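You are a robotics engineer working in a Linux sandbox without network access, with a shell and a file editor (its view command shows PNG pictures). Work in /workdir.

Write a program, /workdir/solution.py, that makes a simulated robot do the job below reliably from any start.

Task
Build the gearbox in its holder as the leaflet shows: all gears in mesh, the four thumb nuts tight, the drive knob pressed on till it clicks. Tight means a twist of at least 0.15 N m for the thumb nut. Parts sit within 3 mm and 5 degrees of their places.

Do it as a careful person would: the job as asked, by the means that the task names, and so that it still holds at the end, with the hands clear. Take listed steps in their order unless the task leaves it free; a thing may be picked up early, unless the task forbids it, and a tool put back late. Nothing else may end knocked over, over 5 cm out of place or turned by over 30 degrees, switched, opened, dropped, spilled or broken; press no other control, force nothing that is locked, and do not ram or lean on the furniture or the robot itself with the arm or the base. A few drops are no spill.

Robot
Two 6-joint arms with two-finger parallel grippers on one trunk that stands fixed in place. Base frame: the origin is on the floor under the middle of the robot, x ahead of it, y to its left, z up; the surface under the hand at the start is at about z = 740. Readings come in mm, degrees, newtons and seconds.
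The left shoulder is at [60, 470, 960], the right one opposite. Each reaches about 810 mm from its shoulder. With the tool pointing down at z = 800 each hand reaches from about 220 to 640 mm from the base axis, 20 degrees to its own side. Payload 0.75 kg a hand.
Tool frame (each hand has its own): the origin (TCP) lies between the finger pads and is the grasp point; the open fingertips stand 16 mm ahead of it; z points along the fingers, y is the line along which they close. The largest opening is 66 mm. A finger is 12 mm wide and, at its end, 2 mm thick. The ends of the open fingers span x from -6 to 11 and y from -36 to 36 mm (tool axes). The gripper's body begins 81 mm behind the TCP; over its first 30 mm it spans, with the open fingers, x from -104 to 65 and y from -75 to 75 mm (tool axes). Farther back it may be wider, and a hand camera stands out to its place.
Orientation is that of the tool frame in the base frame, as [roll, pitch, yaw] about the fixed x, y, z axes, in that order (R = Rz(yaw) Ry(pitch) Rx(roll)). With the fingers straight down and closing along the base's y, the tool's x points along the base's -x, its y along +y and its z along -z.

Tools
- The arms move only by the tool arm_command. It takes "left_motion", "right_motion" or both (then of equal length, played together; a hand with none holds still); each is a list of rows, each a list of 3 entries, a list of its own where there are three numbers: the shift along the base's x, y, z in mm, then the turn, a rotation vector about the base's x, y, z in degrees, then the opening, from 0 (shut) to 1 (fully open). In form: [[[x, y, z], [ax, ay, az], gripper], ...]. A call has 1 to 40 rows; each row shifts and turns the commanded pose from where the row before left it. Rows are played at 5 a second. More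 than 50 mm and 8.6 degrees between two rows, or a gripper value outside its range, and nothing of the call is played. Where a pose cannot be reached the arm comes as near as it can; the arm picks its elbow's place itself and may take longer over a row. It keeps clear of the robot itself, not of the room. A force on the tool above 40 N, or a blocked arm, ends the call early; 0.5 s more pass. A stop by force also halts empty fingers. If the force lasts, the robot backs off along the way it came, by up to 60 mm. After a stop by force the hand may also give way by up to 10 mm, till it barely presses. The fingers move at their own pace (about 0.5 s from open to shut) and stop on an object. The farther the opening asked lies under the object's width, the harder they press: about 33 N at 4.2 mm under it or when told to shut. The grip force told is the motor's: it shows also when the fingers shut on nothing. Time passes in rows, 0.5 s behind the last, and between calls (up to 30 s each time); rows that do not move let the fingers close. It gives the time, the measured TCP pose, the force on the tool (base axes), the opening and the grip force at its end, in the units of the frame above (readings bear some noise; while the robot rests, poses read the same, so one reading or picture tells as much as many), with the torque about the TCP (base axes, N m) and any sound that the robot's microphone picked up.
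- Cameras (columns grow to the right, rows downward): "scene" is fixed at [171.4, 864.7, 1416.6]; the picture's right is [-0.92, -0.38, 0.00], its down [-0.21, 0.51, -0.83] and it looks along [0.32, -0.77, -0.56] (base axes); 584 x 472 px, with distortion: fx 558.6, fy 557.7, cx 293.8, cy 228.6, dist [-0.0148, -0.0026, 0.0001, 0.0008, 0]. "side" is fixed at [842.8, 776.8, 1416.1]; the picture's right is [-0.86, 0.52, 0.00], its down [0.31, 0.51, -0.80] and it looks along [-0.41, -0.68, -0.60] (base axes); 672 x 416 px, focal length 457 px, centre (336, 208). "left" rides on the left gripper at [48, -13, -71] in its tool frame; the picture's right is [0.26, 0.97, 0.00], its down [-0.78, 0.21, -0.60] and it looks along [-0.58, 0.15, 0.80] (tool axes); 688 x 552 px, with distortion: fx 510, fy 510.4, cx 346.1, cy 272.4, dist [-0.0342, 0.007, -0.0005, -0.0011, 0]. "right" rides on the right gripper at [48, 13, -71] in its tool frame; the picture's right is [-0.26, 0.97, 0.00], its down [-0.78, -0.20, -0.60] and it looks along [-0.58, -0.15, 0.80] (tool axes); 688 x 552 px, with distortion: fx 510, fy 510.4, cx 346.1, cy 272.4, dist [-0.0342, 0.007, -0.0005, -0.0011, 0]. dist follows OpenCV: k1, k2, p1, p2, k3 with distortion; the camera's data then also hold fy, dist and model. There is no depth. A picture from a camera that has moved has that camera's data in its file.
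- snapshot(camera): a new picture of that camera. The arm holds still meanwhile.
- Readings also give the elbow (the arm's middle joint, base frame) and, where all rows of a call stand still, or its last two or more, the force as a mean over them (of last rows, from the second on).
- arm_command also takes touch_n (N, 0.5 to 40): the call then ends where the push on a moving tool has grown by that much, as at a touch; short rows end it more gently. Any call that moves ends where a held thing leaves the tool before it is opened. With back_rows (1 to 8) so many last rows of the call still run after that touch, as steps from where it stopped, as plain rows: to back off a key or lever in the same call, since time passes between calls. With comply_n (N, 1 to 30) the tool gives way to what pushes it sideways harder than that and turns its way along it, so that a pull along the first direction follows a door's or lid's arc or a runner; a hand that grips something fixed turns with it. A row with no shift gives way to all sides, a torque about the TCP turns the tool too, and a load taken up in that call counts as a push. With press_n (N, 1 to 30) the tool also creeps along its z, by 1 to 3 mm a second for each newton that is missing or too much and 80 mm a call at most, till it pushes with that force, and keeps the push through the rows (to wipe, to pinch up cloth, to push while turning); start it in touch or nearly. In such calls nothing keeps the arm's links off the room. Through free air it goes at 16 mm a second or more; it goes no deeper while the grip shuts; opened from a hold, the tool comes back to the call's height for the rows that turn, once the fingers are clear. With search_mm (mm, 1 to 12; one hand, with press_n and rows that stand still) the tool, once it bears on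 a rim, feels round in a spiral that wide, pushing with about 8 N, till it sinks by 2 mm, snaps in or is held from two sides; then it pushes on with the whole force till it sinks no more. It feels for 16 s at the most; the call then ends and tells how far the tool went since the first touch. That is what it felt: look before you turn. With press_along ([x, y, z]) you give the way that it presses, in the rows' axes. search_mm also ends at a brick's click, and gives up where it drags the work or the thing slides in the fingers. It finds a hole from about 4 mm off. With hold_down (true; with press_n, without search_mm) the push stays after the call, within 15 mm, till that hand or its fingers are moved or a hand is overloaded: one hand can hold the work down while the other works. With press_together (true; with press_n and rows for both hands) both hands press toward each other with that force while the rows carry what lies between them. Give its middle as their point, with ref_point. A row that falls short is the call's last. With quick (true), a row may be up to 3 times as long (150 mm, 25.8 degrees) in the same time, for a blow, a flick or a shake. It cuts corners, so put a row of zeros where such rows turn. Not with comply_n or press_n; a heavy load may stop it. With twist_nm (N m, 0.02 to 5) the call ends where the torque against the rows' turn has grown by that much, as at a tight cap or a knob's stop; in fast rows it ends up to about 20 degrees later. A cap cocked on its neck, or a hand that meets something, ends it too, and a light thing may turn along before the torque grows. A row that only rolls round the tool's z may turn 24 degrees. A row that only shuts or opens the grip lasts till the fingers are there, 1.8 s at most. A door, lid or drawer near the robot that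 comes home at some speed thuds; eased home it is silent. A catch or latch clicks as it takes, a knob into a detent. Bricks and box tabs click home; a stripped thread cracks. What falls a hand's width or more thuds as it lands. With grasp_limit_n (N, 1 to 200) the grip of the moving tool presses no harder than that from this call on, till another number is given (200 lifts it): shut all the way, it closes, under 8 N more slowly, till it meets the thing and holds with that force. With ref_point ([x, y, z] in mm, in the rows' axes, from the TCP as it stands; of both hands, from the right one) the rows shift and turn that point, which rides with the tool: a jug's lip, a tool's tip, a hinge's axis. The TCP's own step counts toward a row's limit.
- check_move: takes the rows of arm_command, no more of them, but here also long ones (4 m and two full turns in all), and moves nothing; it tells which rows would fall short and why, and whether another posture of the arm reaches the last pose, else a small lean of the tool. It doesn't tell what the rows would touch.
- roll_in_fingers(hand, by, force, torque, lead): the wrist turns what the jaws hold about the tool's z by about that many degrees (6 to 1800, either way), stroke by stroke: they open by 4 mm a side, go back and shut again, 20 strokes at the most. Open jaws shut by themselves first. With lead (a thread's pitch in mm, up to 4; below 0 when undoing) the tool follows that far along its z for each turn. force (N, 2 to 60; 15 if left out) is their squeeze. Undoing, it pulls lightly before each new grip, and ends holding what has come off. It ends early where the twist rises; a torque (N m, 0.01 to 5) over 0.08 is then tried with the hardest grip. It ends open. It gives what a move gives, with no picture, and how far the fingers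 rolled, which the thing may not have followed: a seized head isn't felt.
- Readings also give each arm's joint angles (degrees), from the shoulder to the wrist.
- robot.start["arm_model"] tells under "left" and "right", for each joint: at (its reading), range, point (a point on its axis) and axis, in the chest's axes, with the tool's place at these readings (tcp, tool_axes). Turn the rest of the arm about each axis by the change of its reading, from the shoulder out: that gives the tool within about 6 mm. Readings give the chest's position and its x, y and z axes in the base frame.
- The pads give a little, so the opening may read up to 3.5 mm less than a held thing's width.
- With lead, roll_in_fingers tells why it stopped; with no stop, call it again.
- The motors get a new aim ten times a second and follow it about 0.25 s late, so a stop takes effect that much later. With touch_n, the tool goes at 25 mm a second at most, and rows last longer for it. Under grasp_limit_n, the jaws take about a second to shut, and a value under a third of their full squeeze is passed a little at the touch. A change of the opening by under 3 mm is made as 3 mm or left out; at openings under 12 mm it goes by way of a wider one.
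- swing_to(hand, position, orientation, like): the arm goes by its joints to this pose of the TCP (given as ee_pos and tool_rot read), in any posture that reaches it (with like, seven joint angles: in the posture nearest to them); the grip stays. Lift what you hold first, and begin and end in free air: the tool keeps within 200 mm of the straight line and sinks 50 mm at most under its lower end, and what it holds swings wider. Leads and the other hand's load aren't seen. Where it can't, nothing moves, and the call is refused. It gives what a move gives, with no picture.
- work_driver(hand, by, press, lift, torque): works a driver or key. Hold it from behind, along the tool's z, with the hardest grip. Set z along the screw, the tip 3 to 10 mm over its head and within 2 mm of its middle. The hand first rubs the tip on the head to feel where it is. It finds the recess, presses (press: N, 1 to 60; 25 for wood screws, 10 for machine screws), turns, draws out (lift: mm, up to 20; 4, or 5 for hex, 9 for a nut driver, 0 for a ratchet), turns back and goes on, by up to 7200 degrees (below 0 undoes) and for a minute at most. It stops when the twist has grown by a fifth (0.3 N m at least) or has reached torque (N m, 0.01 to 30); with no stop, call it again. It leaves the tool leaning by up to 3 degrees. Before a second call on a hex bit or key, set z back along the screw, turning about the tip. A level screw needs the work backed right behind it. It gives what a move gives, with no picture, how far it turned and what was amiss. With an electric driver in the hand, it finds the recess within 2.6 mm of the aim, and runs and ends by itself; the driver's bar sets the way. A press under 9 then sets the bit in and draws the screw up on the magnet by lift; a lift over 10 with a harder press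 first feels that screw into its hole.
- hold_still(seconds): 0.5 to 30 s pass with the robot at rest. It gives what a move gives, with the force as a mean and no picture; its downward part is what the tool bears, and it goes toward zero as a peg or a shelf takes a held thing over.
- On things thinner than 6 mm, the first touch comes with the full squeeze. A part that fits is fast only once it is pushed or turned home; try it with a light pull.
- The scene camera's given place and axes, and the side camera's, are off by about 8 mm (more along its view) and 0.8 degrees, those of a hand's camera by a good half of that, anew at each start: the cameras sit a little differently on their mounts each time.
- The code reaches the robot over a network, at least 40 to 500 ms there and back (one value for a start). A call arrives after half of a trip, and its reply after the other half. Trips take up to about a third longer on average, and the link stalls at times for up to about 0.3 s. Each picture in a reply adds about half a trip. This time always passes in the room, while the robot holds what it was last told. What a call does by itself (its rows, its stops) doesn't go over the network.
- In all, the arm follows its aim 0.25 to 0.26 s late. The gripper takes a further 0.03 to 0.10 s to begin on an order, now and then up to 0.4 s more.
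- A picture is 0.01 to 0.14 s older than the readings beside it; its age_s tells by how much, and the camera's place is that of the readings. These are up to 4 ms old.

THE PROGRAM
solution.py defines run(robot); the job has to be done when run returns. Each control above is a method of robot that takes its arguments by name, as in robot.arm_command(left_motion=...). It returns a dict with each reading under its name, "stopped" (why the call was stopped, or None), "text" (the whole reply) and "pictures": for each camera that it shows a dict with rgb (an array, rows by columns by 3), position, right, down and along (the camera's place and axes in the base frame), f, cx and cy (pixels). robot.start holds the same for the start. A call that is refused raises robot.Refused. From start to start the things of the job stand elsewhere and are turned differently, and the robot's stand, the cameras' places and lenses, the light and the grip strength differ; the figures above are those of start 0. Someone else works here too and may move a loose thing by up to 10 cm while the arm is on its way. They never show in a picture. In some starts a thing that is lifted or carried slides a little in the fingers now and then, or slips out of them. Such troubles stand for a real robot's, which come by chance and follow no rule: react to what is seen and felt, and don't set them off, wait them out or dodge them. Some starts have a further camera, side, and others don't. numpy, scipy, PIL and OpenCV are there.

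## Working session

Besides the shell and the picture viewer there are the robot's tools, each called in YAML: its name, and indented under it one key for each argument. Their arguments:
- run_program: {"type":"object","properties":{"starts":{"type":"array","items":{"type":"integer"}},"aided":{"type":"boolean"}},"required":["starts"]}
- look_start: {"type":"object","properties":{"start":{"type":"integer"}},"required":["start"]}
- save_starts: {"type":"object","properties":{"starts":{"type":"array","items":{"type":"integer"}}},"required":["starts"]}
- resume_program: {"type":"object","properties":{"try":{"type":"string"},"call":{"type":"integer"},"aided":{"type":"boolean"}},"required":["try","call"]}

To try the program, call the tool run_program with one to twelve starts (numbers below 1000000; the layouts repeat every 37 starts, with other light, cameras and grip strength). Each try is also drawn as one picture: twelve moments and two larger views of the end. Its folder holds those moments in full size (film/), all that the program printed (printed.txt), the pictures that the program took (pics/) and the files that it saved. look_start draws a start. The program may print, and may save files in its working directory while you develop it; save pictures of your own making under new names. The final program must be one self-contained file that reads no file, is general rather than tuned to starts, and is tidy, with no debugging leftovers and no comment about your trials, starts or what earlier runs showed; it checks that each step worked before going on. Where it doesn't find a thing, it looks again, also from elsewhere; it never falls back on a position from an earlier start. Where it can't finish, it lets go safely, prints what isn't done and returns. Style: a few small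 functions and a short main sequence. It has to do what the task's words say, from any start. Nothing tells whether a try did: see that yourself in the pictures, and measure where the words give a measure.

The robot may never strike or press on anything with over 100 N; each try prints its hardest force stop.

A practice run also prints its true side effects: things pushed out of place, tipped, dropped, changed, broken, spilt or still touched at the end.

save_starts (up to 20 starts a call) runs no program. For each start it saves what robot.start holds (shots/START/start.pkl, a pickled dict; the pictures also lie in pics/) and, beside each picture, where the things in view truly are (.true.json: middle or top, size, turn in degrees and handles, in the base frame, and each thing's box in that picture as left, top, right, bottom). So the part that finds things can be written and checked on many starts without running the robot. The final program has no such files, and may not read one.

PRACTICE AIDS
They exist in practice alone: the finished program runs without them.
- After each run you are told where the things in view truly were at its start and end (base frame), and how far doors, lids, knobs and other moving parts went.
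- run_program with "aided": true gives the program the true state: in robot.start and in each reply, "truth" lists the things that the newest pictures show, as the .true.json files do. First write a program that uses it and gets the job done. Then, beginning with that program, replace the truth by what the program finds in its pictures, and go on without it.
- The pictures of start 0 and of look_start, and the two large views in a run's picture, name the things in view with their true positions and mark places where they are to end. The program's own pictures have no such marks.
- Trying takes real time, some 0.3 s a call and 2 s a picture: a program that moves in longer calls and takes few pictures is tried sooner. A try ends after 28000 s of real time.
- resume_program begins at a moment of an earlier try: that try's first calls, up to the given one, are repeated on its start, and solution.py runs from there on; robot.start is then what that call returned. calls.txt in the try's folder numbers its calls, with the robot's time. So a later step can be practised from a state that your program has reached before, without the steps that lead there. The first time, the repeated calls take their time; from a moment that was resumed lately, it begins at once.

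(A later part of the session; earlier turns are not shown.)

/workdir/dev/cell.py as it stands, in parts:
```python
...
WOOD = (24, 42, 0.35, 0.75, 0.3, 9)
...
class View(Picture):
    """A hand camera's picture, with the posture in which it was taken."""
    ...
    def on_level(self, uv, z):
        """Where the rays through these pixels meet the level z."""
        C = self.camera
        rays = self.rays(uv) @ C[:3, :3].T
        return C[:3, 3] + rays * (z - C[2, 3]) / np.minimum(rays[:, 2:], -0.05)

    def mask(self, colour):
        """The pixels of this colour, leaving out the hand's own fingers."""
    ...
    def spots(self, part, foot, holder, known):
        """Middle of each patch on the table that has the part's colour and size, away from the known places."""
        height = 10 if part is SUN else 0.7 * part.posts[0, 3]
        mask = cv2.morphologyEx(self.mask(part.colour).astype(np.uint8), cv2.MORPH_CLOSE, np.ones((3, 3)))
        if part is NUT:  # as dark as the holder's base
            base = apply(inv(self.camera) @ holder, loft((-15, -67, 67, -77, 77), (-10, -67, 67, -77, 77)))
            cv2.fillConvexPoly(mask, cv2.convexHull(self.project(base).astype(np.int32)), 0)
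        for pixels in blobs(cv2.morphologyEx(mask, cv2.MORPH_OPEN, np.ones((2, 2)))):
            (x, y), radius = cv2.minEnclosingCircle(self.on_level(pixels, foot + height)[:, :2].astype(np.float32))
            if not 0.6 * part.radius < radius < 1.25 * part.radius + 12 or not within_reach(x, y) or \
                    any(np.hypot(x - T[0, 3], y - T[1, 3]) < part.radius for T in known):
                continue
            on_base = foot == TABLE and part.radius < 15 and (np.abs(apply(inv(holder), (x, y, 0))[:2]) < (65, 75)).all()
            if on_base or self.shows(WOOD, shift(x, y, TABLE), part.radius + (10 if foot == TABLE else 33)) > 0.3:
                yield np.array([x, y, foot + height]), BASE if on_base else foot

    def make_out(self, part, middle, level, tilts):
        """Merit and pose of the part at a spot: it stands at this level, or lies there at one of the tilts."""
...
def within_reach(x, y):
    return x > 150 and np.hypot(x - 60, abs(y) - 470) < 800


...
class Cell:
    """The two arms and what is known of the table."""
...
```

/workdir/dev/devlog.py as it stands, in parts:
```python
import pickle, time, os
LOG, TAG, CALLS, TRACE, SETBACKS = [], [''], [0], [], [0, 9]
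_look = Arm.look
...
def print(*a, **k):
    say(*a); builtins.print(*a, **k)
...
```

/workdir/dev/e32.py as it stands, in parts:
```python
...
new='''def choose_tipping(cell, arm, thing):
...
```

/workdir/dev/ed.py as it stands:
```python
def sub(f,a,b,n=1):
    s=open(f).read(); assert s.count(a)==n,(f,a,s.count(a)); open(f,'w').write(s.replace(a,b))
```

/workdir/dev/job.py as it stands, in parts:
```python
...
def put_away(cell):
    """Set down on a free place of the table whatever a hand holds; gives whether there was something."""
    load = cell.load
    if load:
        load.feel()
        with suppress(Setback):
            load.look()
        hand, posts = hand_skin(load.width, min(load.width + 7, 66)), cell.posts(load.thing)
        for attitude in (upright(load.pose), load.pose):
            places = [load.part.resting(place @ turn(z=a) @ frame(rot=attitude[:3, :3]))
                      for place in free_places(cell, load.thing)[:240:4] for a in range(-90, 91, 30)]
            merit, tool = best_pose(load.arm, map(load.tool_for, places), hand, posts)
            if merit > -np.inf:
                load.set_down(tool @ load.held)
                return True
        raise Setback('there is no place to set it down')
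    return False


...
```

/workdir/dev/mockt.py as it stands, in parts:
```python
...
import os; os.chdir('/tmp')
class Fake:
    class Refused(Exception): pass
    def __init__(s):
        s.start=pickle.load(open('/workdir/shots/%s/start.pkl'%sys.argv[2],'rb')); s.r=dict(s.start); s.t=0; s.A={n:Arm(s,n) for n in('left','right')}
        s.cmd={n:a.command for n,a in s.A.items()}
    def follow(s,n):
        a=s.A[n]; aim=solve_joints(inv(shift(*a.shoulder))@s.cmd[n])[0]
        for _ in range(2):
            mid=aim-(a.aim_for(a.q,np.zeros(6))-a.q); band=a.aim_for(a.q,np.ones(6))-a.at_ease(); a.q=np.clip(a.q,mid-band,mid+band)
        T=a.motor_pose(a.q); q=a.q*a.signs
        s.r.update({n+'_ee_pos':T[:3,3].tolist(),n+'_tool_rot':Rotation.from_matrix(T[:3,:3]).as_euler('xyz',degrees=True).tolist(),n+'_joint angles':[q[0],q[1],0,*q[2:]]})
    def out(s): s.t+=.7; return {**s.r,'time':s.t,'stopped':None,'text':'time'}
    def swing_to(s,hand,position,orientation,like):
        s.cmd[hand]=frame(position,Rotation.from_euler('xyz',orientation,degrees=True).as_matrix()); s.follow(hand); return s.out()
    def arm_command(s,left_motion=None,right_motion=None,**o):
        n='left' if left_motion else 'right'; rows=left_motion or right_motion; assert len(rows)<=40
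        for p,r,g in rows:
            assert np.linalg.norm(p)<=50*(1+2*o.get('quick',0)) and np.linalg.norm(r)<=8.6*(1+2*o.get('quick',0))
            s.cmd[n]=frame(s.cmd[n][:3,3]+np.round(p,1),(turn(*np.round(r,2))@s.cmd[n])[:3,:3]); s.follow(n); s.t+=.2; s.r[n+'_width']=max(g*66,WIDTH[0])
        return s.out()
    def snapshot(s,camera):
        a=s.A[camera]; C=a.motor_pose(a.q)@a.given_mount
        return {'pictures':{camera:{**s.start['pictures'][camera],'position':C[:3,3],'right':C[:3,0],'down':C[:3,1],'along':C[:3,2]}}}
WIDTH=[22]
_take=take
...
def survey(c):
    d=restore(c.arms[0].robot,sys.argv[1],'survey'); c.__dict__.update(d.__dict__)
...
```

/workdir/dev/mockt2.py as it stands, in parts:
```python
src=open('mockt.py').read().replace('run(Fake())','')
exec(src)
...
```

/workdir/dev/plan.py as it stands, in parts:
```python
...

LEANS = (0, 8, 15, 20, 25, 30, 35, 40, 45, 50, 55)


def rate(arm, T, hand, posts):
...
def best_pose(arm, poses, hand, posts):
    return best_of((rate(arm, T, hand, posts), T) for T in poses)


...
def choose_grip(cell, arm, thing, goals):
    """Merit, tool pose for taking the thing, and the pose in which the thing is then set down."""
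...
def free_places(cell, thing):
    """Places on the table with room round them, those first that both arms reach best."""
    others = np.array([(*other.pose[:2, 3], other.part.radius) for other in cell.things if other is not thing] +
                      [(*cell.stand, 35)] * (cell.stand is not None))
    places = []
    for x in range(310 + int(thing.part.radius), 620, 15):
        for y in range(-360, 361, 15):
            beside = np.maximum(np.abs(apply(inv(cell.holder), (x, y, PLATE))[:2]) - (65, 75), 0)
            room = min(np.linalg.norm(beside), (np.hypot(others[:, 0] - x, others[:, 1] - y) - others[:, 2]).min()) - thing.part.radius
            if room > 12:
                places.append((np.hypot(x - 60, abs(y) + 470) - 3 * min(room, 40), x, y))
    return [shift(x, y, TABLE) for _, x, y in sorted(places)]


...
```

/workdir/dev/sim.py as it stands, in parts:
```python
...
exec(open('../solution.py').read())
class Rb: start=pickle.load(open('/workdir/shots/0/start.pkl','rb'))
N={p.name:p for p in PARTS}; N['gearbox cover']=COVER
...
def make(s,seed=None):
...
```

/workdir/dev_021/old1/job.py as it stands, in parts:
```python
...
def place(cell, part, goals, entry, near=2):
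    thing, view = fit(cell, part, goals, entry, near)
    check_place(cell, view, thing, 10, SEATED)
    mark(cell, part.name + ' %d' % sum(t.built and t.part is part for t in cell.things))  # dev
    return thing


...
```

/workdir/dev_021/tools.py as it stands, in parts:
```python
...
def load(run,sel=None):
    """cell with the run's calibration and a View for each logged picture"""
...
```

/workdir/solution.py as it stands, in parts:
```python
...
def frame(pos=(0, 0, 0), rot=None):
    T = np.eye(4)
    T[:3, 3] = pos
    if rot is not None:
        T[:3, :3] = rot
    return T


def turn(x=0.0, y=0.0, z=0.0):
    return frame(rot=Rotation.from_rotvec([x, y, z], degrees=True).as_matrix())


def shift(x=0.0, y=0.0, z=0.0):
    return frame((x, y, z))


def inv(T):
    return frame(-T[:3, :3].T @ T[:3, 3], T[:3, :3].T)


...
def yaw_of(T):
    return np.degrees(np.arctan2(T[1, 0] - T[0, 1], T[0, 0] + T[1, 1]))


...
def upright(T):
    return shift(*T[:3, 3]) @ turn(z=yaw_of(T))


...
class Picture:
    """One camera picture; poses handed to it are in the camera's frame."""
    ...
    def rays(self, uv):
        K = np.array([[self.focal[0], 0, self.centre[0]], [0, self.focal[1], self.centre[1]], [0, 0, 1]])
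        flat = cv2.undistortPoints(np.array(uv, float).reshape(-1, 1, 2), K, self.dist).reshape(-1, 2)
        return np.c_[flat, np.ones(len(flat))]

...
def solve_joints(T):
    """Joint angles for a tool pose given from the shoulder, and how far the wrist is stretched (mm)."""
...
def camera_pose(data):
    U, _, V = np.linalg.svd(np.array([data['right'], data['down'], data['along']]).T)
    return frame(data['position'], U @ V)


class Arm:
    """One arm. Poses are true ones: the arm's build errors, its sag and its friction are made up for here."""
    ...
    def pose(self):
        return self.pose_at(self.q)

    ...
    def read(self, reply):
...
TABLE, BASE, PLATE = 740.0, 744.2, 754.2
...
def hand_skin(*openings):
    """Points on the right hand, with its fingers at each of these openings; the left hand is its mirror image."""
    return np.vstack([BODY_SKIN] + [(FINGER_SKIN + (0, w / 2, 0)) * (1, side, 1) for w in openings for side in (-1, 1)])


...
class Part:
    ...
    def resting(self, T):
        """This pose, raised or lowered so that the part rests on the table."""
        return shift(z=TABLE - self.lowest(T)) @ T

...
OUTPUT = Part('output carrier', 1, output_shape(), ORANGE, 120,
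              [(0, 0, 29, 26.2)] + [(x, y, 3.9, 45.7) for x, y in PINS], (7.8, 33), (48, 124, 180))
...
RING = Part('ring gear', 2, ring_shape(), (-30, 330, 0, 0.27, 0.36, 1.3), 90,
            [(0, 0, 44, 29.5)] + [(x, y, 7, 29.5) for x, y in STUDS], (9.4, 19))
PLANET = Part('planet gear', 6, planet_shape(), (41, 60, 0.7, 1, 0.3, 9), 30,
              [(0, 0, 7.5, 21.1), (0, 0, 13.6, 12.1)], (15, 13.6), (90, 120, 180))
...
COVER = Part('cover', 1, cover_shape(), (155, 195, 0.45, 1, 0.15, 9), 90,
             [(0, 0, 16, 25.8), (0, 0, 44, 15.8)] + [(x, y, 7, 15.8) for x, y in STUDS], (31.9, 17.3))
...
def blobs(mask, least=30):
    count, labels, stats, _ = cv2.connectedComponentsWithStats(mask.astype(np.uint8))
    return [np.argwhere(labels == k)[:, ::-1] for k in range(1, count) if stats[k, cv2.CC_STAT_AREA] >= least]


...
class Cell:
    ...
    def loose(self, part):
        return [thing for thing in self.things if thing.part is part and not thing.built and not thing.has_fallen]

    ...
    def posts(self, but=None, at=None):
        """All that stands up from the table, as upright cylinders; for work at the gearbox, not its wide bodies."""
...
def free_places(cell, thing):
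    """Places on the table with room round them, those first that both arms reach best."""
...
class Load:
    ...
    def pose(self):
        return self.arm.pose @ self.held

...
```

View /workdir/pics/a.png

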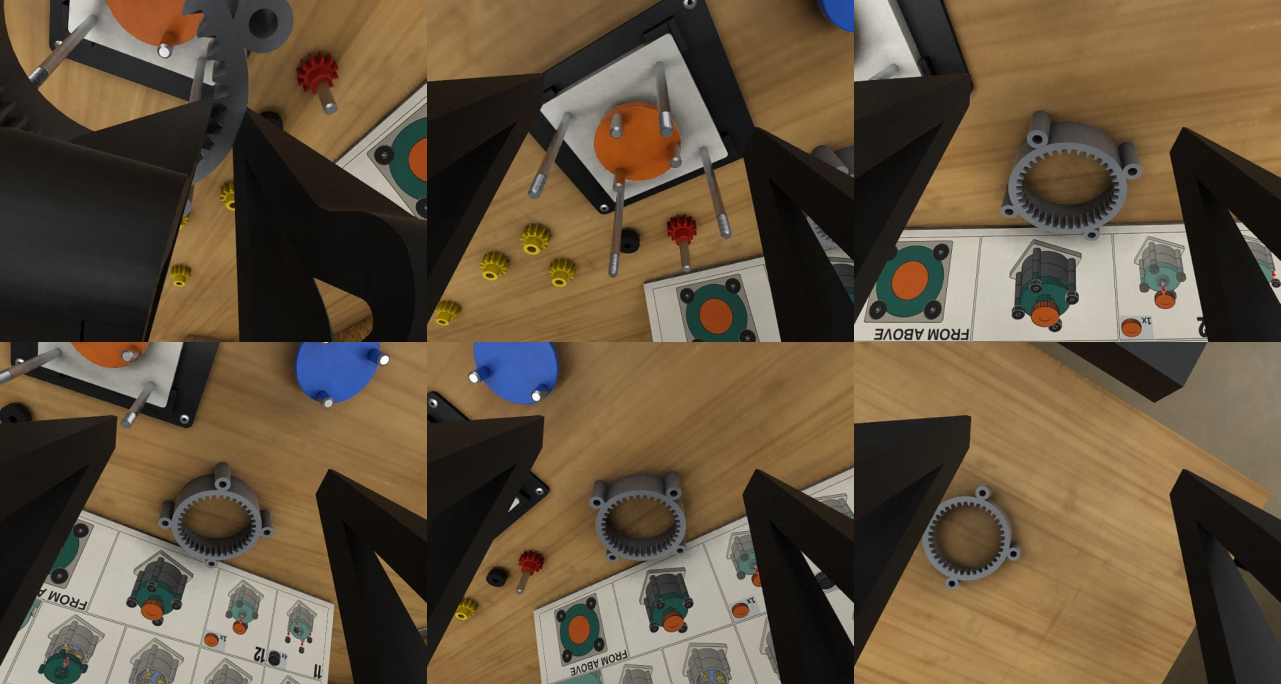

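```bash
cd /workdir/dev; cat > k2.py <<'EOF'
import sys, json, glob, pickle
exec(open('../solution.py').read())
import os
out=[]
for d in sorted(glob.glob('/workdir/shots/*/start.pkl'),key=lambda p:int(p.split('/')[-2])):
    s=pickle.load(open(d,'rb')); data=s['pictures']['scene']; P=Picture(data); C=camera_pose(data)
    hsv=cv2.cvtColor(P.smooth/255,cv2.COLOR_RGB2HSV)
    m=((hsv[...,1]<0.27)&(hsv[...,2]>0.8*np.percentile(hsv[...,2],70))).astype(np.uint8)
    m=cv2.morphologyEx(cv2.morphologyEx(m,cv2.MORPH_OPEN,np.ones((2,2))),cv2.MORPH_CLOSE,np.ones((5,5)))
    res=[]
    for px in blobs(m,400):
        r=P.rays(px)@C[:3,:3].T; X=C[:3,3]+r*(TABLE-C[2,3])/np.minimum(r[:,2:],-.05)
        c=np.median(X,0)
        if 600<c[0]<1100 and abs(c[1])<600 and len(px)>2000: res.append((int(np.percentile(X[:,0],.5)),int(np.percentile(X[:,1],1)),int(np.percentile(X[:,1],99))))
    n=int(d.split('/')[-2]); out.append((n,res))
sys.argv=['x']; exec(open('sim.py').read().split("if __name__")[0])
for n,res in out:
    if n<37:
        c=make(n); print(n,c.holder[:2,3],'far thing',int(max(t.pose[0,3]+t.part.radius for t in c.things)),res,[r[0]-int(c.holder[0,3]) for r in res])
EOF
python3 k2.py 2>&1 | tail -40
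```

```text
0 [530.  50.] far thing 709 [(686, -752, 189)] [156]
1 [480.  50.] far thing 664 [(682, -124, 330)] [202]
2 [480. 150.] far thing 611 [(679, -4, 471)] [199]
3 [480.  50.] far thing 720 [(685, -199, 280)] [205]
4 [530.   0.] far thing 679 [(723, -276, 190)] [193]
5 [480.  50.] far thing 647 [(643, -273, 221)] [163]
6 [530.   0.] far thing 691 [(733, -257, 220)] [203]
7 [430. 100.] far thing 591 [(604, -444, 685)] [174]
8 [530. 100.] far thing 658 [(737, -48, 437)] [207]
9 [530.   0.] far thing 634 [(703, -445, 320)] [173]
10 [530. 100.] far thing 703 [(711, -143, 368)] [181]
11 [480. -50.] far thing 644 [(693, -320, 171)] [213]
12 [530. 100.] far thing 691 [(745, -166, 327)] [215]
13 [530. 150.] far thing 723 [(748, -186, 325)] [218]
14 [530. 100.] far thing 695 [(701, 0, 1208)] [171]
15 [530.   0.] far thing 658 [(672, -166, 304)] [142]
16 [530. 100.] far thing 673 [(702, -25, 455)] [172]
17 [480. 150.] far thing 633 [(696, -77, 407)] [216]
18 [480.  50.] far thing 619 [(683, -193, 317)] [203]
19 [480. 150.] far thing 636 [(649, -98, 379), (940, -311, 101)] [169, 460]
20 [480.  50.] far thing 622 [(666, -235, 246)] [186]
21 [480.   0.] far thing 631 [(668, -372, 127)] [188]
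22 [530.  50.] far thing 727 [(737, -258, 262)] [207]
23 [480. 150.] far thing 640 [(663, -185, 293)] [183]
24 [480. 300.] far thing 647 [(683, 87, 614)] [203]
25 [480.  50.] far thing 649 [(658, -184, 293)] [178]
26 [530. -50.] far thing 672 [(713, -244, 223)] [183]
27 [430. 100.] far thing 591 [(919, -531, 444), (598, -30, 443)] [489, 168]
28 [480.  50.] far thing 680 [(607, -247, 235)] [127]
29 [480. 150.] far thing 634 [(697, -133, 365)] [217]
30 [480.   0.] far thing 617 [(639, -436, 216)] [159]
31 [530. 100.] far thing 673 [(712, -90, 412)] [182]
32 [530. 150.] far thing 656 [(649, -46, 426)] [119]
33 [480. -50.] far thing 621 [(1019, 103, 379), (651, -426, 53)] [539, 171]
34 [480. -50.] far thing 614 [(998, -836, 451), (666, -209, 290)] [518, 186]
35 [480.  50.] far thing 664 [(695, -157, 298), (1009, -453, 2)] [215, 529]
36 [530.  50.] far thing 685 [(722, -61, 450)] [192]
```

```bash
cd /workdir/dev; cat > e_.py <<'EOF'
from ed import sub
sub('cell.py', """        for pixels in blobs(cv2.morphologyEx(mask, cv2.MORPH_OPEN, np.ones((2, 2)))):
            (x, y), radius = cv2.minEnclosingCircle(self.on_level(pixels, foot + height)[:, :2].astype(np.float32))
            if not 0.6 * part.radius < radius < 1.25 * part.radius + 12 or not within_reach(x, y) or \\
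                    any(np.hypot(x - T[0, 3], y - T[1, 3]) < part.radius for T in known):
                continue
""", """        patches = [(pixels, height, 0.6 * part.radius, 1.25 * part.radius + 12)
                   for pixels in blobs(cv2.morphologyEx(mask, cv2.MORPH_OPEN, np.ones((2, 2))))]
        if part is RING:  # its grey may run into that of the leaflet, but the table still shows through it
            holes = cv2.morphologyEx(self.mask(WOOD).astype(np.uint8), cv2.MORPH_OPEN, np.ones((3, 3)))
            patches += [(pixels, RING.height / 2, 20, 42) for pixels in blobs(holes, 300)]
        for pixels, height, least, most in patches:
            (x, y), radius = cv2.minEnclosingCircle(self.on_level(pixels, foot + height)[:, :2].astype(np.float32))
            if not least < radius < most or not within_reach(x, y) or any(np.hypot(x - T[0, 3], y - T[1, 3]) < part.radius for T in known):
                continue
""")
sub('plan.py', """            room = min(np.linalg.norm(beside), (np.hypot(others[:, 0] - x, others[:, 1] - y) - others[:, 2]).min()) - thing.part.radius
""", """            apart = np.hypot(others[:, 0] - x, others[:, 1] - y) - others[:, 2]
            room = min(np.linalg.norm(beside), apart.min(), cell.holder[0, 3] + LEAFLET_BEHIND - x) - thing.part.radius
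""")
sub('plan.py', """LEANS = (0, 8, 15, 20, 25, 30, 35, 40, 45, 50, 55)
""", """LEANS = (0, 8, 15, 20, 25, 30, 35, 40, 45, 50, 55)
LEAFLET_BEHIND = 185
""")
EOF
python3 e_.py; cp ../solution.py /tmp/old.py; python3 tidy.py; cp ../solution.py /tmp/new.py; cp /tmp/old.py ../solution.py
cat > k3.py <<'EOF'
# replay the survey of a tidy try from its saved pictures, then look for a ring in later pictures
import sys, pickle, glob, json, time
exec(open(sys.argv[1]).read())
run_=sys.argv[2]; sys.argv=['x','x','22']
src=open('mockt.py').read()
exec(src[src.index('class Fake'):src.index('WIDTH=[22]')]); WIDTH=[0]
fs=[f for f in sorted(glob.glob(f'/workdir/runs/{run_}/pics/*.png'),key=lambda f:int(f.split('/')[-1].split('_')[0])) if not f.split('/')[-1].startswith('000')]
K=[0]
def look(self):
    f=fs[K[0]]; K[0]+=1; assert self.name in f,(f,self.name)
    d=json.load(open(f[:-3]+'json')); d['rgb']=cv2.imread(f)[...,::-1]
    self.q=solve_joints(inv(shift(*self.shoulder))@camera_pose(d)@inv(self.given_mount))[0]; self.width=66
    return d
Arm.look=look
c=Cell(Fake()); t0=time.process_time(); survey(c)
print(run_,K[0],'%.0fs'%(time.process_time()-t0),c.holder[:2,3].round(1),len(c.things),[t.pose[:3,3].round(1).tolist() for t in c.things if t.part is RING])
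if '101' in run_:
    c.things=[t for t in c.things if t.part is not OUTPUT and not (t.part is RING and t.pose[0,3]>500)]
    for k in range(49,70):
        K[0]=k; v=View(c.arms['right' in fs[k]])
        r=[(m,T) for spot in v.spots(RING,TABLE,c.holder,[t.pose for t in c.things]) for m,T in [v.make_out(RING,*spot,())]]
        if r: print('  ',fs[k].split('/')[-1],[(round(m,2),T[:3,3].round(1).tolist()) for m,T in r])
EOF
nproc; (python3 k3.py /tmp/old.py 033_start101 > /tmp/k_old.txt 2>&1 & python3 k3.py /tmp/new.py 033_start101 > /tmp/k_new.txt 2>&1; wait); cat /tmp/k_old.txt /tmp/k_new.txt
```

```text
2
033_start101 40 22s [436.5  99.6] 18 [[543.9, 355.6, 739.4], [403.4, 498.5, 739.2]]
   185_left.png [(np.float64(0.0), [747.4, 598.8, 740.3]), (np.float64(0.0), [821.2, 642.0, 740.2])]
   189_left.png [(np.float64(0.0), [432.3, 133.4, 739.6])]
   196_left.png [(np.float64(0.0), [412.3, 90.6, 740.1]), (np.float64(0.0), [437.5, 89.9, 740.3])]
   198_left.png [(np.float64(0.0), [411.9, 111.1, 740.4])]
   216_right.png [(np.float64(0.0), [579.4, 225.9, 739.5])]
   218_right.png [(np.float64(0.0), [149.4, -18.4, 739.9])]
033_start101 40 94s [436.5  99.6] 18 [[543.9, 355.6, 739.4], [403.4, 498.5, 739.2]]
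   172_left.png [(np.float64(0.95), [579.1, 225.2, 739.5])]
   175_left.png [(np.float64(0.95), [579.1, 225.2, 739.0])]
   177_left.png [(np.float64(0.95), [579.2, 225.3, 739.2])]
   183_left.png [(np.float64(0.0), [688.9, 611.3, 740.3]), (np.float64(0.0), [675.9, 669.9, 739.7]), (np.float64(0.0), [758.0, 614.5, 739.6])]
   185_left.png [(np.float64(0.0), [747.4, 598.8, 740.3]), (np.float64(0.0), [821.2, 642.0, 740.2]), (np.float64(0.0), [816.9, 636.0, 739.9])]
   189_left.png [(np.float64(0.0), [432.3, 133.4, 739.6]), (np.float64(0.0), [368.8, 109.9, 739.8]), (np.float64(0.94), [579.6, 225.4, 739.4])]
   196_left.png [(np.float64(0.0), [412.3, 90.6, 740.1]), (np.float64(0.0), [437.5, 89.9, 740.3])]
   198_left.png [(np.float64(0.0), [411.9, 111.1, 740.4])]
   203_right.png [(np.float64(0.0), [464.8, -637.2, 739.7])]
   216_right.png [(np.float64(0.0), [579.4, 225.9, 739.5]), (np.float64(0.0), [579.4, 225.9, 739.5])]
   218_right.png [(np.float64(0.0), [149.4, -18.4, 739.9])]
```

```bash
cd /workdir/dev; cat > e_.py <<'EOF'
from ed import sub
sub('cell.py', """            patches += [(pixels, RING.height / 2, 20, 42) for pixels in blobs(holes, 300)]
""", """            patches += [(pixels, RING.height / 2, 20, 42) for pixels in blobs(holes, 300) if len(pixels) < 30000]
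""")
EOF
python3 e_.py; python3 tidy.py; python3 lint.py | grep -v 'unused local' | head -4; cp ../solution.py /tmp/new.py; cp /tmp/old.py ../solution.py
sed -i 's/range(49,70)/range(49,53)/' k3.py
export OMP_NUM_THREADS=1 OPENBLAS_NUM_THREADS=1
(timeout 200 python3 k3.py /tmp/new.py 033_start101 > /tmp/k1.txt 2>&1 & timeout 200 python3 k3.py /tmp/new.py 033_start105 > /tmp/k2.txt 2>&1; wait); cat /tmp/k1.txt /tmp/k2.txt
cat > k4.py <<'EOF'
import sys
sys.argv=['x']; exec(open('sim.py').read().split("if __name__")[0].replace('../solution.py','/tmp/new.py').replace('class Rb','import pickle\nclass Rb'))
for s in range(37):
    c=make(s); r=[]
    for p in (RING,COVER,OUTPUT,PLANET):
        t=next(t for t in c.things if t.part is p); r.append(len(free_places(c,t)))
    print(s,int(c.holder[0,3]),r,end=' | ')
EOF
timeout 100 python3 k4.py
```

```text
unused globals {'run'}
unused methods []
unread attrs set()
lines 2037 longest 139 []
033_start101 40 22s [436.5  99.6] 18 [[543.9, 355.6, 739.4], [403.4, 498.5, 739.2]]
   172_left.png [(np.float64(0.95), [579.1, 225.2, 739.5])]
   175_left.png [(np.float64(0.95), [579.1, 225.2, 739.0])]
   177_left.png [(np.float64(0.95), [579.2, 225.3, 739.2])]
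033_start105 40 24s [530.4 104. ] 18 [[572.5, 385.0, 739.7], [445.4, 486.8, 739.7]]
0 530 [21, 36, 242, 471] | 1 480 [26, 32, 259, 433] | 2 480 [60, 118, 245, 462] | 3 480 [12, 37, 273, 476] | 4 530 [42, 56, 139, 323] | 5 480 [27, 80, 212, 384] | 6 530 [92, 5, 184, 373] | 7 430 [153, 207, 323, 476] | 8 530 [45, 107, 224, 409] | 9 530 [43, 51, 190, 333] | 10 530 [72, 145, 225, 405] | 11 480 [66, 53, 214, 387] | 12 530 [40, 76, 182, 402] | 13 530 [126, 154, 328, 510] | 14 530 [26, 97, 215, 429] | 15 530 [104, 66, 185, 368] | 16 530 [59, 90, 234, 434] | 17 480 [91, 138, 330, 489] | 18 480 [40, 100, 255, 485] | 19 480 [116, 176, 267, 475] | 20 480 [12, 88, 200, 388] | 21 480 [71, 104, 232, 464] | 22 530 [36, 49, 238, 459] | 23 480 [97, 115, 238, 398] | 24 480 [168, 250, 388, 557] | 25 480 [31, 79, 178, 358] | 26 530 [130, 87, 206, 373] | 27 430 [14, 67, 170, 360] | 28 480 [18, 110, 259, 434] | 29 480 [58, 106, 217, 420] | 30 480 [22, 26, 223, 395] | 31 530 [102, 136, 289, 445] | 32 530 [217, 231, 442, 582] | 33 480 [74, 109, 227, 378] | 34 480 [149, 110, 268, 431] | 35 480 [26, 43, 271, 431] | 36 530 [18, 32, 254, 460] | 
```

```bash
cd /workdir/dev; cat > e_.py <<'EOF'
from ed import sub
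sub('plan.py', "for y in range(-360, 361, 15):", "for y in range(-420, 421, 15):")
sub('job.py', """        for attitude in (upright(load.pose), load.pose):
""", """        free = free_places(cell, load.thing)[:240]
        for attitude in (upright(load.pose), load.pose):
""")
sub('job.py', "for place in free_places(cell, load.thing)[:240:4] for a", "for place in free[::1 + len(free) // 80] for a")
EOF
python3 e_.py; python3 tidy.py; python3 lint.py | grep -v 'unused local' | head -4; cp ../solution.py /tmp/new.py; cp /tmp/old.py ../solution.py
cat > k5.py <<'EOF'
import sys
R=eval(sys.argv[1]); sys.argv=['x']; exec(open('sim.py').read().split("if __name__")[0].replace('../solution.py','/tmp/new.py').replace('class Rb','import pickle\nclass Rb'))
for s in R:
    c=make(s); r=[]
    for p,z in ((RING,1),(COVER,61)):
        m,pick,goal,arm,t=max(((*choose_grip(c,a,t,[c.holder@shift(z=z)]),a,t) for t in c.loose(p) for a in c.arms),key=lambda w:w[0])
        if pick is None: r.append(None); continue
        held=inv(pick)@t.pose; free=free_places(c,t)[:240]
        places=[place@turn(z=a)@turn(z=yaw_of(goal)) for place in free[::1+len(free)//80] for a in range(-90,91,30)]
        m,T=best_pose(arm,[P@inv(held) for P in places],hand_skin(p.width,p.width+7),c.posts(t))[:2]
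        r.append((len(free),round(float(m),1),T is not None and (T@held)[:2,3].round().astype(int).tolist()))
    print(s,r,flush=True)
EOF
export OMP_NUM_THREADS=1 OPENBLAS_NUM_THREADS=1
(timeout 100 python3 k5.py "range(0,37,2)" > /tmp/k1.txt 2>&1 & timeout 100 python3 k5.py "range(1,37,2)" > /tmp/k2.txt 2>&1; wait); paste /tmp/k1.txt /tmp/k2.txt
```

```text
unused globals {'run'}
unused methods []
unread attrs set()
lines 2038 longest 139 []
0 [(41, -1.7, [591, 195]), (52, -1.9, [606, -315])]	1 [(149, -1.7, [516, 240]), (83, -1.9, [591, -195])]
2 [(128, -1.7, [591, 405]), (186, -1.7, [441, -45])]	3 [(72, -1.7, [591, 420]), (59, -1.7, [591, -180])]
4 [(93, -1.7, [606, 420]), (63, -2.0, [486, -210])]	5 [(112, -1.7, [576, 210]), (105, -1.9, [591, -225])]
6 [(108, -1.7, [366, -120]), (79, -1.9, [606, -360])]	7 [(235, -1.7, [366, 375]), (240, -2.2, [396, 345])]
8 [(148, -1.7, [591, 420]), (175, -1.7, [456, -75])]	9 [(127, -1.7, [606, 405]), (88, -1.7, [606, -375])]
10 [(116, -1.7, [411, 420]), (171, -1.9, [606, -210])]	11 [(106, -1.7, [576, 150]), (104, -1.7, [486, -210])]
12 [(154, -1.7, [426, 255]), (128, -2.0, [516, -60])]	13 [(194, -inf, [366, -285]), (222, -2.2, [531, 330])]
14 [(71, -1.7, [606, 420]), (137, -1.9, [606, -105])]	15 [(142, -1.8, [606, 390]), (127, -1.7, [606, -195])]
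16 [(113, -1.7, [396, 315]), (115, -2.1, [501, -240])]	17 [(161, -1.7, [576, 405]), (205, -2.5, [576, 405])]
18 [(119, -1.7, [501, 210]), (134, -1.7, [591, -165])]	19 [(188, -1.7, [576, 420]), (225, -1.7, [411, -75])]
20 [(95, -1.7, [591, 420]), (110, -1.7, [591, -165])]	21 [(121, -1.7, [591, 420]), (145, -1.7, [561, -375])]
22 [(48, -1.7, [576, 240]), (81, -1.8, [591, -120])]	23 [(229, -1.7, [591, 420]), (179, -1.7, [381, 0])]
24 [(232, -1.7, [411, 135]), (240, -1.7, [381, 30])]	25 [(55, -1.7, [411, 270]), (101, -1.7, [591, -165])]
26 [(176, -1.9, [606, 195]), (166, -1.7, [561, -405])]	27 [(112, -1.7, [531, 420]), (117, -2.0, [426, -390])]
28 [(35, -1.7, [591, 420]), (112, -1.7, [591, -180])]	29 [(177, -1.7, [516, 390]), (170, -1.7, [396, -120])]
30 [(153, -1.7, [561, 210]), (55, -1.7, [591, -165])]	31 [(190, -1.7, [591, 420]), (206, -1.9, [591, -90])]
32 [(240, -inf, [396, -135]), (240, -2.2, [531, 0])]	33 [(96, -1.7, [576, 150]), (128, -1.7, [531, -195])]
34 [(233, -1.7, [576, 150]), (148, -1.7, [546, -390])]	35 [(53, -1.7, [531, 195]), (63, -1.7, [396, -105])]
36 [(86, -1.7, [546, 195]), (55, -1.8, [591, -180])]	
```

```bash
cd /workdir/dev && ls && md5sum /workdir/solution.py /tmp/new.py /tmp/old.py /workdir/backup/v033/solution_tidy.py; diff /tmp/old.py /tmp/new.py; cat k5.py
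```

```text
arm.py
base.pkl
build.sh
c1.py
cell.py
col.py
devlog.py
e1.py
e2.py
e30.py
e31.py
e32.py
e33.py
e34.py
e_.py
ed.py
exp10.py
exp11.py
exp12.py
exp13.py
exp14.py
exp15.py
exp16.py
exp17.py
exp18.py
exp19.py
exp20.py
exp21.py
exp4.py
exp5.py
exp6.py
exp7.py
exp8.py
exp9.py
f1.py
f10.py
f11.py
f12.py
f13.py
f14.py
f2.py
f3.py
f4.py
f5.py
f6.py
f7.py
f8.py
f9.py
fg.py
fg2.py
fit_bal.pkl
fit_gea.pkl
fit_mid.pkl
fit_out.pkl
fit_pla.pkl
fit_rin.pkl
fit_sun.pkl
fit_thu.pkl
g1.py
g2.py
h1.py
h2.py
h3.py
h4.py
h5.py
h6.py
h7.py
holders.pkl
i1.py
i2.py
i3.py
j1.py
j2.py
j3.py
j4.py
j5.py
j6.pkl
j6.py
j7.py
job.py
k1.py
k2.py
k3.pkl
k3.py
k4.py
k5.pkl
k5.py
kin.py
last.py
layouts.pkl
lint.py
log.txt
m1.py
m2.py
mock.py
mock2.py
mockt.py
mockt2.py
o1.txt
o2.txt
old1
old2
p1.py
p2.py
parts.py
plan.py
q1.py
q10.py
q11.pkl
q11.py
q12.py
q13.py
q14.py
q15.py
q2.py
q3.py
q4.py
q5.py
q6.py
q7.py
q8.py
q9.py
r1.py
r2.py
r3.py
r4.py
r5.py
r6.py
r7.py
s0.txt
s1.py
s1.txt
sim.py
sunlog.sh
surv_t.py
t1.py
t2.py
t3.py
t4.py
t5.py
t6.py
t7.py
t8.py
tidy.py
tools.py
v1.py
v2.py
v3.py
v4.py
v5.py
v6.py
v7.py
v8.py
vis.py
w1.py
w10.py
w2.py
w3.py
w4.py
w5.py
w6.py
w7.py
w8.py
w9.py
92e8f44ba1888148ddde34b9ee402727  /workdir/solution.py
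ea3c0b7c26927ca6dbb12c4e91a8f5ed  /tmp/new.py
92e8f44ba1888148ddde34b9ee402727  /tmp/old.py
92e8f44ba1888148ddde34b9ee402727  /workdir/backup/v033/solution_tidy.py
978c978,983
<         for pixels in blobs(cv2.morphologyEx(mask, cv2.MORPH_OPEN, np.ones((2, 2)))):
---
>         patches = [(pixels, height, 0.6 * part.radius, 1.25 * part.radius + 12)
>                    for pixels in blobs(cv2.morphologyEx(mask, cv2.MORPH_OPEN, np.ones((2, 2))))]
>         if part is RING:  # its grey may run into that of the leaflet, but the table still shows through it
>             holes = cv2.morphologyEx(self.mask(WOOD).astype(np.uint8), cv2.MORPH_OPEN, np.ones((3, 3)))
>             patches += [(pixels, RING.height / 2, 20, 42) for pixels in blobs(holes, 300) if len(pixels) < 30000]
>         for pixels, height, least, most in patches:
980,981c985
<             if not 0.6 * part.radius < radius < 1.25 * part.radius + 12 or not within_reach(x, y) or \
<                     any(np.hypot(x - T[0, 3], y - T[1, 3]) < part.radius for T in known):
---
>             if not least < radius < most or not within_reach(x, y) or any(np.hypot(x - T[0, 3], y - T[1, 3]) < part.radius for T in known):
1233a1238
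> LEAFLET_BEHIND = 185
1298c1303
<         for y in range(-360, 361, 15):
---
>         for y in range(-420, 421, 15):
1300c1305,1306
<             room = min(np.linalg.norm(beside), (np.hypot(others[:, 0] - x, others[:, 1] - y) - others[:, 2]).min()) - thing.part.radius
---
>             apart = np.hypot(others[:, 0] - x, others[:, 1] - y) - others[:, 2]
>             room = min(np.linalg.norm(beside), apart.min(), cell.holder[0, 3] + LEAFLET_BEHIND - x) - thing.part.radius
1689a1696
>         free = free_places(cell, load.thing)[:240]
1692c1699
<                       for place in free_places(cell, load.thing)[:240:4] for a in range(-90, 91, 30)]
---
>                       for place in free[::1 + len(free) // 80] for a in range(-90, 91, 30)]
import sys
R=eval(sys.argv[1]); sys.argv=['x']; exec(open('sim.py').read().split("if __name__")[0].replace('../solution.py','/tmp/new.py').replace('class Rb','import pickle\nclass Rb'))
for s in R:
    c=make(s); r=[]
    for p,z in ((RING,1),(COVER,61)):
        m,pick,goal,arm,t=max(((*choose_grip(c,a,t,[c.holder@shift(z=z)]),a,t) for t in c.loose(p) for a in c.arms),key=lambda w:w[0])
        if pick is None: r.append(None); continue
        held=inv(pick)@t.pose; free=free_places(c,t)[:240]
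        places=[place@turn(z=a)@turn(z=yaw_of(goal)) for place in free[::1+len(free)//80] for a in range(-90,91,30)]
        m,T=best_pose(arm,[P@inv(held) for P in places],hand_skin(p.width,p.width+7),c.posts(t))[:2]
        r.append((len(free),round(float(m),1),T is not None and (T@held)[:2,3].round().astype(int).tolist()))
    print(s,r,flush=True)
```

```bash
cd /workdir/dev && cat tidy.py | head -80; wc -l /tmp/new.py; grep -n "free_places" *.py | head -20
```

```text
import re
DOC = '''"""Builds the planetary gearbox in its holder, in the order of the leaflet.

The hand cameras find the holder and the parts by fitting their edges, and views of the holder from many sides give
the errors of the arms. Each part is picked, looked at in the fingers, felt down into its seat and looked at again
there. The thumb nuts are spun down and tightened crosswise, and the drive knob is pressed on till it clicks.

Lengths are in mm and angles in degrees. Poses are 4 x 4 matrices, in the base frame unless said otherwise.
"""
'''
TITLES = dict(vis='Poses, and shapes fitted to pictures', arm='The arms', parts='The parts and the hand', cell='Finding things on the table',
              plan='Choosing grips and ways', job='Putting parts in', last='Nuts, knob and the main sequence')
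out = DOC
for name, title in TITLES.items():
    lines = [l for l in open(name + '.py').read().split('\n') if not l.endswith('# dev') and not re.match(r'from (vis|arm|parts|cell|job|plan) import', l)]
    text = '\n'.join(lines).strip('\n')
    head = f'# ---- {title} ----\n\n'
    if name == 'vis':
        imports, rest = text.split('\n\n\n', 1)
        out += imports + '\n\n\n' + head + rest + '\n'
    else:
        out += '\n\n' + head + text + '\n'
open('../solution.py', 'w').write(out)
2038 /tmp/new.py
e31.py:85:    places = sorted((apply(T, (0, 0, part.waist)) for T in free_places(cell, thing)), key=lambda place: np.linalg.norm(place - middle))
e31.py:192:        places = [shift(*place[:3, 3]) @ turn(z=yaw_of(load.pose) + a) for place in free_places(cell, load.thing)[:240:4] for a in range(-90, 91, 30)]
e31.py:201:                      for place in free_places(cell, load.thing)[:240:4] for a in range(-90, 91, 30)]
e32.py:23:    places = free_places(cell, thing)
e_.py:4:""", """        free = free_places(cell, load.thing)[:240]
e_.py:7:sub('job.py', "for place in free_places(cell, load.thing)[:240:4] for a", "for place in free[::1 + len(free) // 80] for a")
h1.py:8:            stops=[place @ turn(z=a) for place in free_places(c,t)[:150:6] for a in t.part.yaws(30)]
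job.py:300:        free = free_places(cell, load.thing)[:240]
k4.py:6:        t=next(t for t in c.things if t.part is p); r.append(len(free_places(c,t)))
k5.py:8:        held=inv(pick)@t.pose; free=free_places(c,t)[:240]
plan.py:63:def free_places(cell, thing):
plan.py:98:    places = free_places(cell, thing)
plan.py:127:        stops = [place @ turn(z=a) for place in free_places(cell, thing)[:150:6] for a in thing.part.yaws(30)]
plan.py:159:    places = free_places(cell, things[0])[:60:6]
```

```bash
cd /workdir/dev && sed -n 280,325p job.py; sed -n 55,95p plan.py; nproc
```

```text
        cell.find([cell.watch(arm, np.r_[thing.pose[:2, 3], TABLE], distance, swing)])
        if not cell.missing(thing.part):
            return
    find_all(cell)


def find_all(cell):
    for swing in (0, 7, -7):
        if any(cell.find(cell.sweep(arm, swing)) for arm in cell.arms):
            return


def put_away(cell):
    """Set down on a free place of the table whatever a hand holds; gives whether there was something."""
    load = cell.load
    if load:
        load.feel()
        with suppress(Setback):
            load.look()
        hand, posts = hand_skin(load.width, min(load.width + 7, 66)), cell.posts(load.thing)
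        free = free_places(cell, load.thing)[:240]
        for attitude in (upright(load.pose), load.pose):
            places = [load.part.resting(place @ turn(z=a) @ frame(rot=attitude[:3, :3]))
                      for place in free[::1 + len(free) // 80] for a in range(-90, 91, 30)]
            merit, tool = best_pose(load.arm, map(load.tool_for, places), hand, posts)
            if merit > -np.inf:
                load.set_down(tool @ load.held)
                return True
        raise Setback('there is no place to set it down')
    return False


def rake(cell, thing, arm, ring, goal):
    """Lower a ring round a small thing, draw that along the table with it, and put the ring away."""
    try:
        load, goal = take(cell, arm, ring, [goal])
        load.carry(shift(z=24) @ goal)
        load.go(goal, speed=4)
        say('  raking', twist(inv(goal) @ load.pose), 'F %.1f' % arm.push)  # dev
        load.go(raking_path(arm, goal)[-1], speed=6)
        thing.pose = raking_path(arm, thing.pose)[-2]
    except Setback as trouble:
        print(f'{ring.part.name}: {trouble}')
    persist(put_away, cell)
    for moved in (ring, thing):
        persist(seek, cell, arm, moved)
                    put, (place, *_) = best_stroke(arm, places, narrow, there)
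                else:
                    put, place = best_pose(arm, places, narrow, there)
                if take + put - cost > best[0]:
                    best = (take + put - cost, pick, place @ inv(pick) @ thing.pose)
    return best


def free_places(cell, thing):
    """Places on the table with room round them, those first that both arms reach best."""
    others = np.array([(*other.pose[:2, 3], other.part.radius) for other in cell.things if other is not thing] +
                      [(*cell.stand, 35)] * (cell.stand is not None))
    places = []
    for x in range(310 + int(thing.part.radius), 620, 15):
        for y in range(-420, 421, 15):
            beside = np.maximum(np.abs(apply(inv(cell.holder), (x, y, PLATE))[:2]) - (65, 75), 0)
            apart = np.hypot(others[:, 0] - x, others[:, 1] - y) - others[:, 2]
            room = min(np.linalg.norm(beside), apart.min(), cell.holder[0, 3] + LEAFLET_BEHIND - x) - thing.part.radius
            if room > 12:
                places.append((np.hypot(x - 60, abs(y) + 470) - 3 * min(room, 40), x, y))
    return [shift(x, y, TABLE) for _, x, y in sorted(places)]


def choose_tipping(cell, arm, thing):
    """As choose_grip, for a fallen thing: it is taken by its widest place and set down upright, or so that it can be next time."""
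    part = thing.part
    hand, posts = hand_skin(part.girth, min(part.girth + 14, 66)), cell.posts(thing)

    def tools(poses, headings, roll=0):
        grips = [shift(*apply(T, (0, 0, part.waist)).clip((-np.inf, -np.inf, TABLE + 8))) @ turn(*roll * T[:3, 2]) for T in poses]
        for heading, lean in product(headings, range(-45, 66, 5)):
            merit, T = best_pose(arm, [grip @ leaning(heading, lean) @ shift(*-PAD) for grip in grips], hand, posts)
            if merit > -np.inf:
                yield merit - (lean / 35) ** 2 - abs(roll) / 2, T

    def ways(pose):
        headings = top_of(pose) + np.arange(0, 360, 180 if tilt_of(pose) < 160 else 30)
        picks = list(tools([pose], headings)) or [pick for roll in (-20, 20) for pick in tools([pose], headings, roll)]
        return [(take + put, pick, place @ inv(pick) @ pose) for take, pick in picks for put, place in puts]

    def righting(ways):
2
```

```bash
cd /workdir/dev && grep -n "def best_pose" -A22 plan.py && python3 - <<'E'
s=open('job.py').read()
old="""        free = free_places(cell, load.thing)[:240]
        for attitude in (upright(load.pose), load.pose):
            places = [load.part.resting(place @ turn(z=a) @ frame(rot=attitude[:3, :3]))
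                      for place in free[::1 + len(free) // 80] for a in range(-90, 91, 30)]
"""
new="""        free = free_places(cell, load.thing)
        for attitude, some in product((upright(load.pose), load.pose), (free[:240], free[240:])):
            places = [load.part.resting(place @ turn(z=a) @ frame(rot=attitude[:3, :3]))
                      for place in some[::1 + len(some) // 80] for a in range(-90, 91, 30)]
"""
assert old in s
open('job.py','w').write(s.replace(old,new))
E
head -20 job.py; cp /workdir/solution.py /tmp/keep033.py; python3 tidy.py && cp /workdir/solution.py /tmp/new.py && python3 lint.py
cat > k6.py <<'E'
import sys
R=eval(sys.argv[1]); sys.argv=['x']; exec(open('sim.py').read().split("if __name__")[0].replace('../solution.py','/tmp/new.py').replace('class Rb','import pickle\nclass Rb'))
for s in R:
    c=make(s); r=[]
    for p,z in ((RING,1),):
        m,pick,goal,arm,t=max(((*choose_grip(c,a,t,[c.holder@shift(z=z)]),a,t) for t in c.loose(p) for a in c.arms),key=lambda w:w[0])
        if pick is None: r.append(None); continue
        held=inv(pick)@t.pose; free=free_places(c,t)
        for some in (free[:240], free[240:], []):
            places=[place@turn(z=a)@turn(z=yaw_of(goal)) for place in some[::1+len(some)//80] for a in range(-90,91,30)]
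            m,T=best_pose(arm,map(lambda P:P@inv(held),places),hand_skin(p.width,p.width+7),c.posts(t))[:2]
            r.append((len(some),round(float(m),1),T is not None and (T@held)[:2,3].round().astype(int).tolist()))
    print(s,arm.side if hasattr(arm,'side') else arm,c.holder[:2,3].round(),t.pose[:2,3].round(),r,flush=True)
E
timeout 200 python3 k6.py "[13,32,27]"
```

```text
24:def best_pose(arm, poses, hand, posts):
25-    return best_of((rate(arm, T, hand, posts), T) for T in poses)
26-
27-
28-def best_stroke(arm, poses, hand, posts):
29-    """Merit and poses of the best clockwise stroke, given tool poses 10 degrees apart all round a nut."""
30-    merits = np.array([rate(arm, T, hand, posts) for T in poses])
31-    strokes = [np.arange(k, k - n, -1) for k in range(len(poses)) for n in range(7, 24, 2)]
32-    merit, stroke = max(((merits[stroke].min() + len(stroke) / 3 - 4.5, stroke) for stroke in strokes), key=lambda pair: pair[0])
33-    return min(merit, -1.7), [poses[k] for k in stroke]
34-
35-
36-def choose_grip(cell, arm, thing, goals):
37-    """Merit, tool pose for taking the thing, and the pose in which the thing is then set down."""
38-    part, here, there = thing.part, cell.posts(thing, thing.pose), cell.posts(thing, goals[0])
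39-    wide, narrow = (hand_skin(part.width, min(part.width + more, 66)) for more in (14, 7))
40-    inside = cell.is_over_gearbox(goals[0])
41-    ways = [(lean, 0, part.firm_grips if part is MIDDLE and inside else part.grips, wide) for lean in LEANS]
42-    if part in SMALL and not inside:
43-        ways += [(lean, 8, part.corner_grips, hand_skin(part.width, 40, 66)) for lean in np.arange(22.5, 58, 2.5)]
44-    own = part.posts[1:] if part is RING else part.posts[2:]
45-    best = (-np.inf, None, None)
46-    for lean, cost, grips, hand in ways:
from plan import *

IN_HAND, SEATED = (2, 0.8, 2, 1.5, 10, 6), (0.7, 0.7, 5, 0.7, 0.7, 10)
PIVOTS = ((0, 0), (0, 3), (0, -3), (4, 0), (-4, 0), (0, 7), (0, -7), (10, 0), (-10, 0), (20, 0), (-20, 0), (35, 0), (-35, 0))
TRIES, ASKEW, OVERSTRAINED, CRAMPED = 16, 7, 6, -28


def persist(action, *arguments):
    """Do something, and do it anew where it meets a setback."""
    for _ in range(2):
        try:
            return action(*arguments)
        except Setback as trouble:
            print(f'Trying again: {trouble}')
    return action(*arguments)


class Load:
    """A thing in a hand."""

unused local box hx
unused local box hy
unused local box z0
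unused local box z1
unused local box x
unused local box y
unused local slopes gx
unused local slopes gy
unused local slopes maps
unused local search P
unused local fit about
unused local gravity pulls
unused local move speed
unused local grips tool
unused local corner_grips aside
unused local corner_grips tool
unused local match spread
unused local make_out middle
unused local blobs least
unused local blobs labels
unused local blobs stats
unused local spot_holder x
unused local spot_holder y
unused local spot_holder yaw
unused local loose part
unused local note known
unused local posts inside
unused local around thing
unused local around T
unused local best_stroke arm
unused local best_stroke hand
unused local best_stroke posts
unused local tools heading
unused local hemmed_in cell
unused local choose_clearing stop
unused local raking_path arm
unused local raking_path T
unused local choose_way place
unused local see cell
unused local see view
unused local see reach
unused local see spread
unused local see turns
unused local put_away attitude
unused local sun_seats z
unused local survey swing
unused local turn_nut axis
unused local turn_nut start
unused local __init__ hand
unused local __init__ posts
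unused local __init__ lean
unused globals {'run'}
unused methods []
unread attrs set()
lines 2038 longest 139 []
['# ---- Poses, and shapes fitted to pictures ----', '# ---- The arms ----', "# Degrees by which each joint's aim has to lead it: always, per N m of load, in moving, and per N m in moving.", '        if np.abs(self.aim - self.q).max() > (6 if settle else 12):  # it fell short, and the robot has cut the command', '        creep = turn(z=self.q[0])[:2, 0]  # a tool that bears down creeps away from the shoulder', '# ---- The parts and the hand ----', '# ---- Finding things on the table ----', "        if part is NUT:  # as dark as the holder's base", '        if part is RING:  # its grey may run into that of the leaflet, but the table still shows through it', '# ---- Choosing grips and ways ----', '# ---- Putting parts in ----', '        if before - self.height(goal) > 0.9:  # or was it only pushed askew in the fingers?', '# ---- Nuts, knob and the main sequence ----']
13 1 [530. 150.] [327. 501.] [(194, -inf, [366, -285]), (0, -inf, False), (0, -inf, False)]
32 1 [530. 150.] [351. 600.] [(240, -inf, [396, -135]), (45, -1.7, [516, 300]), (0, -inf, False)]
27 1 [430. 100.] [535. 357.] [(112, -1.7, [531, 420]), (0, -inf, False), (0, -inf, False)]
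```

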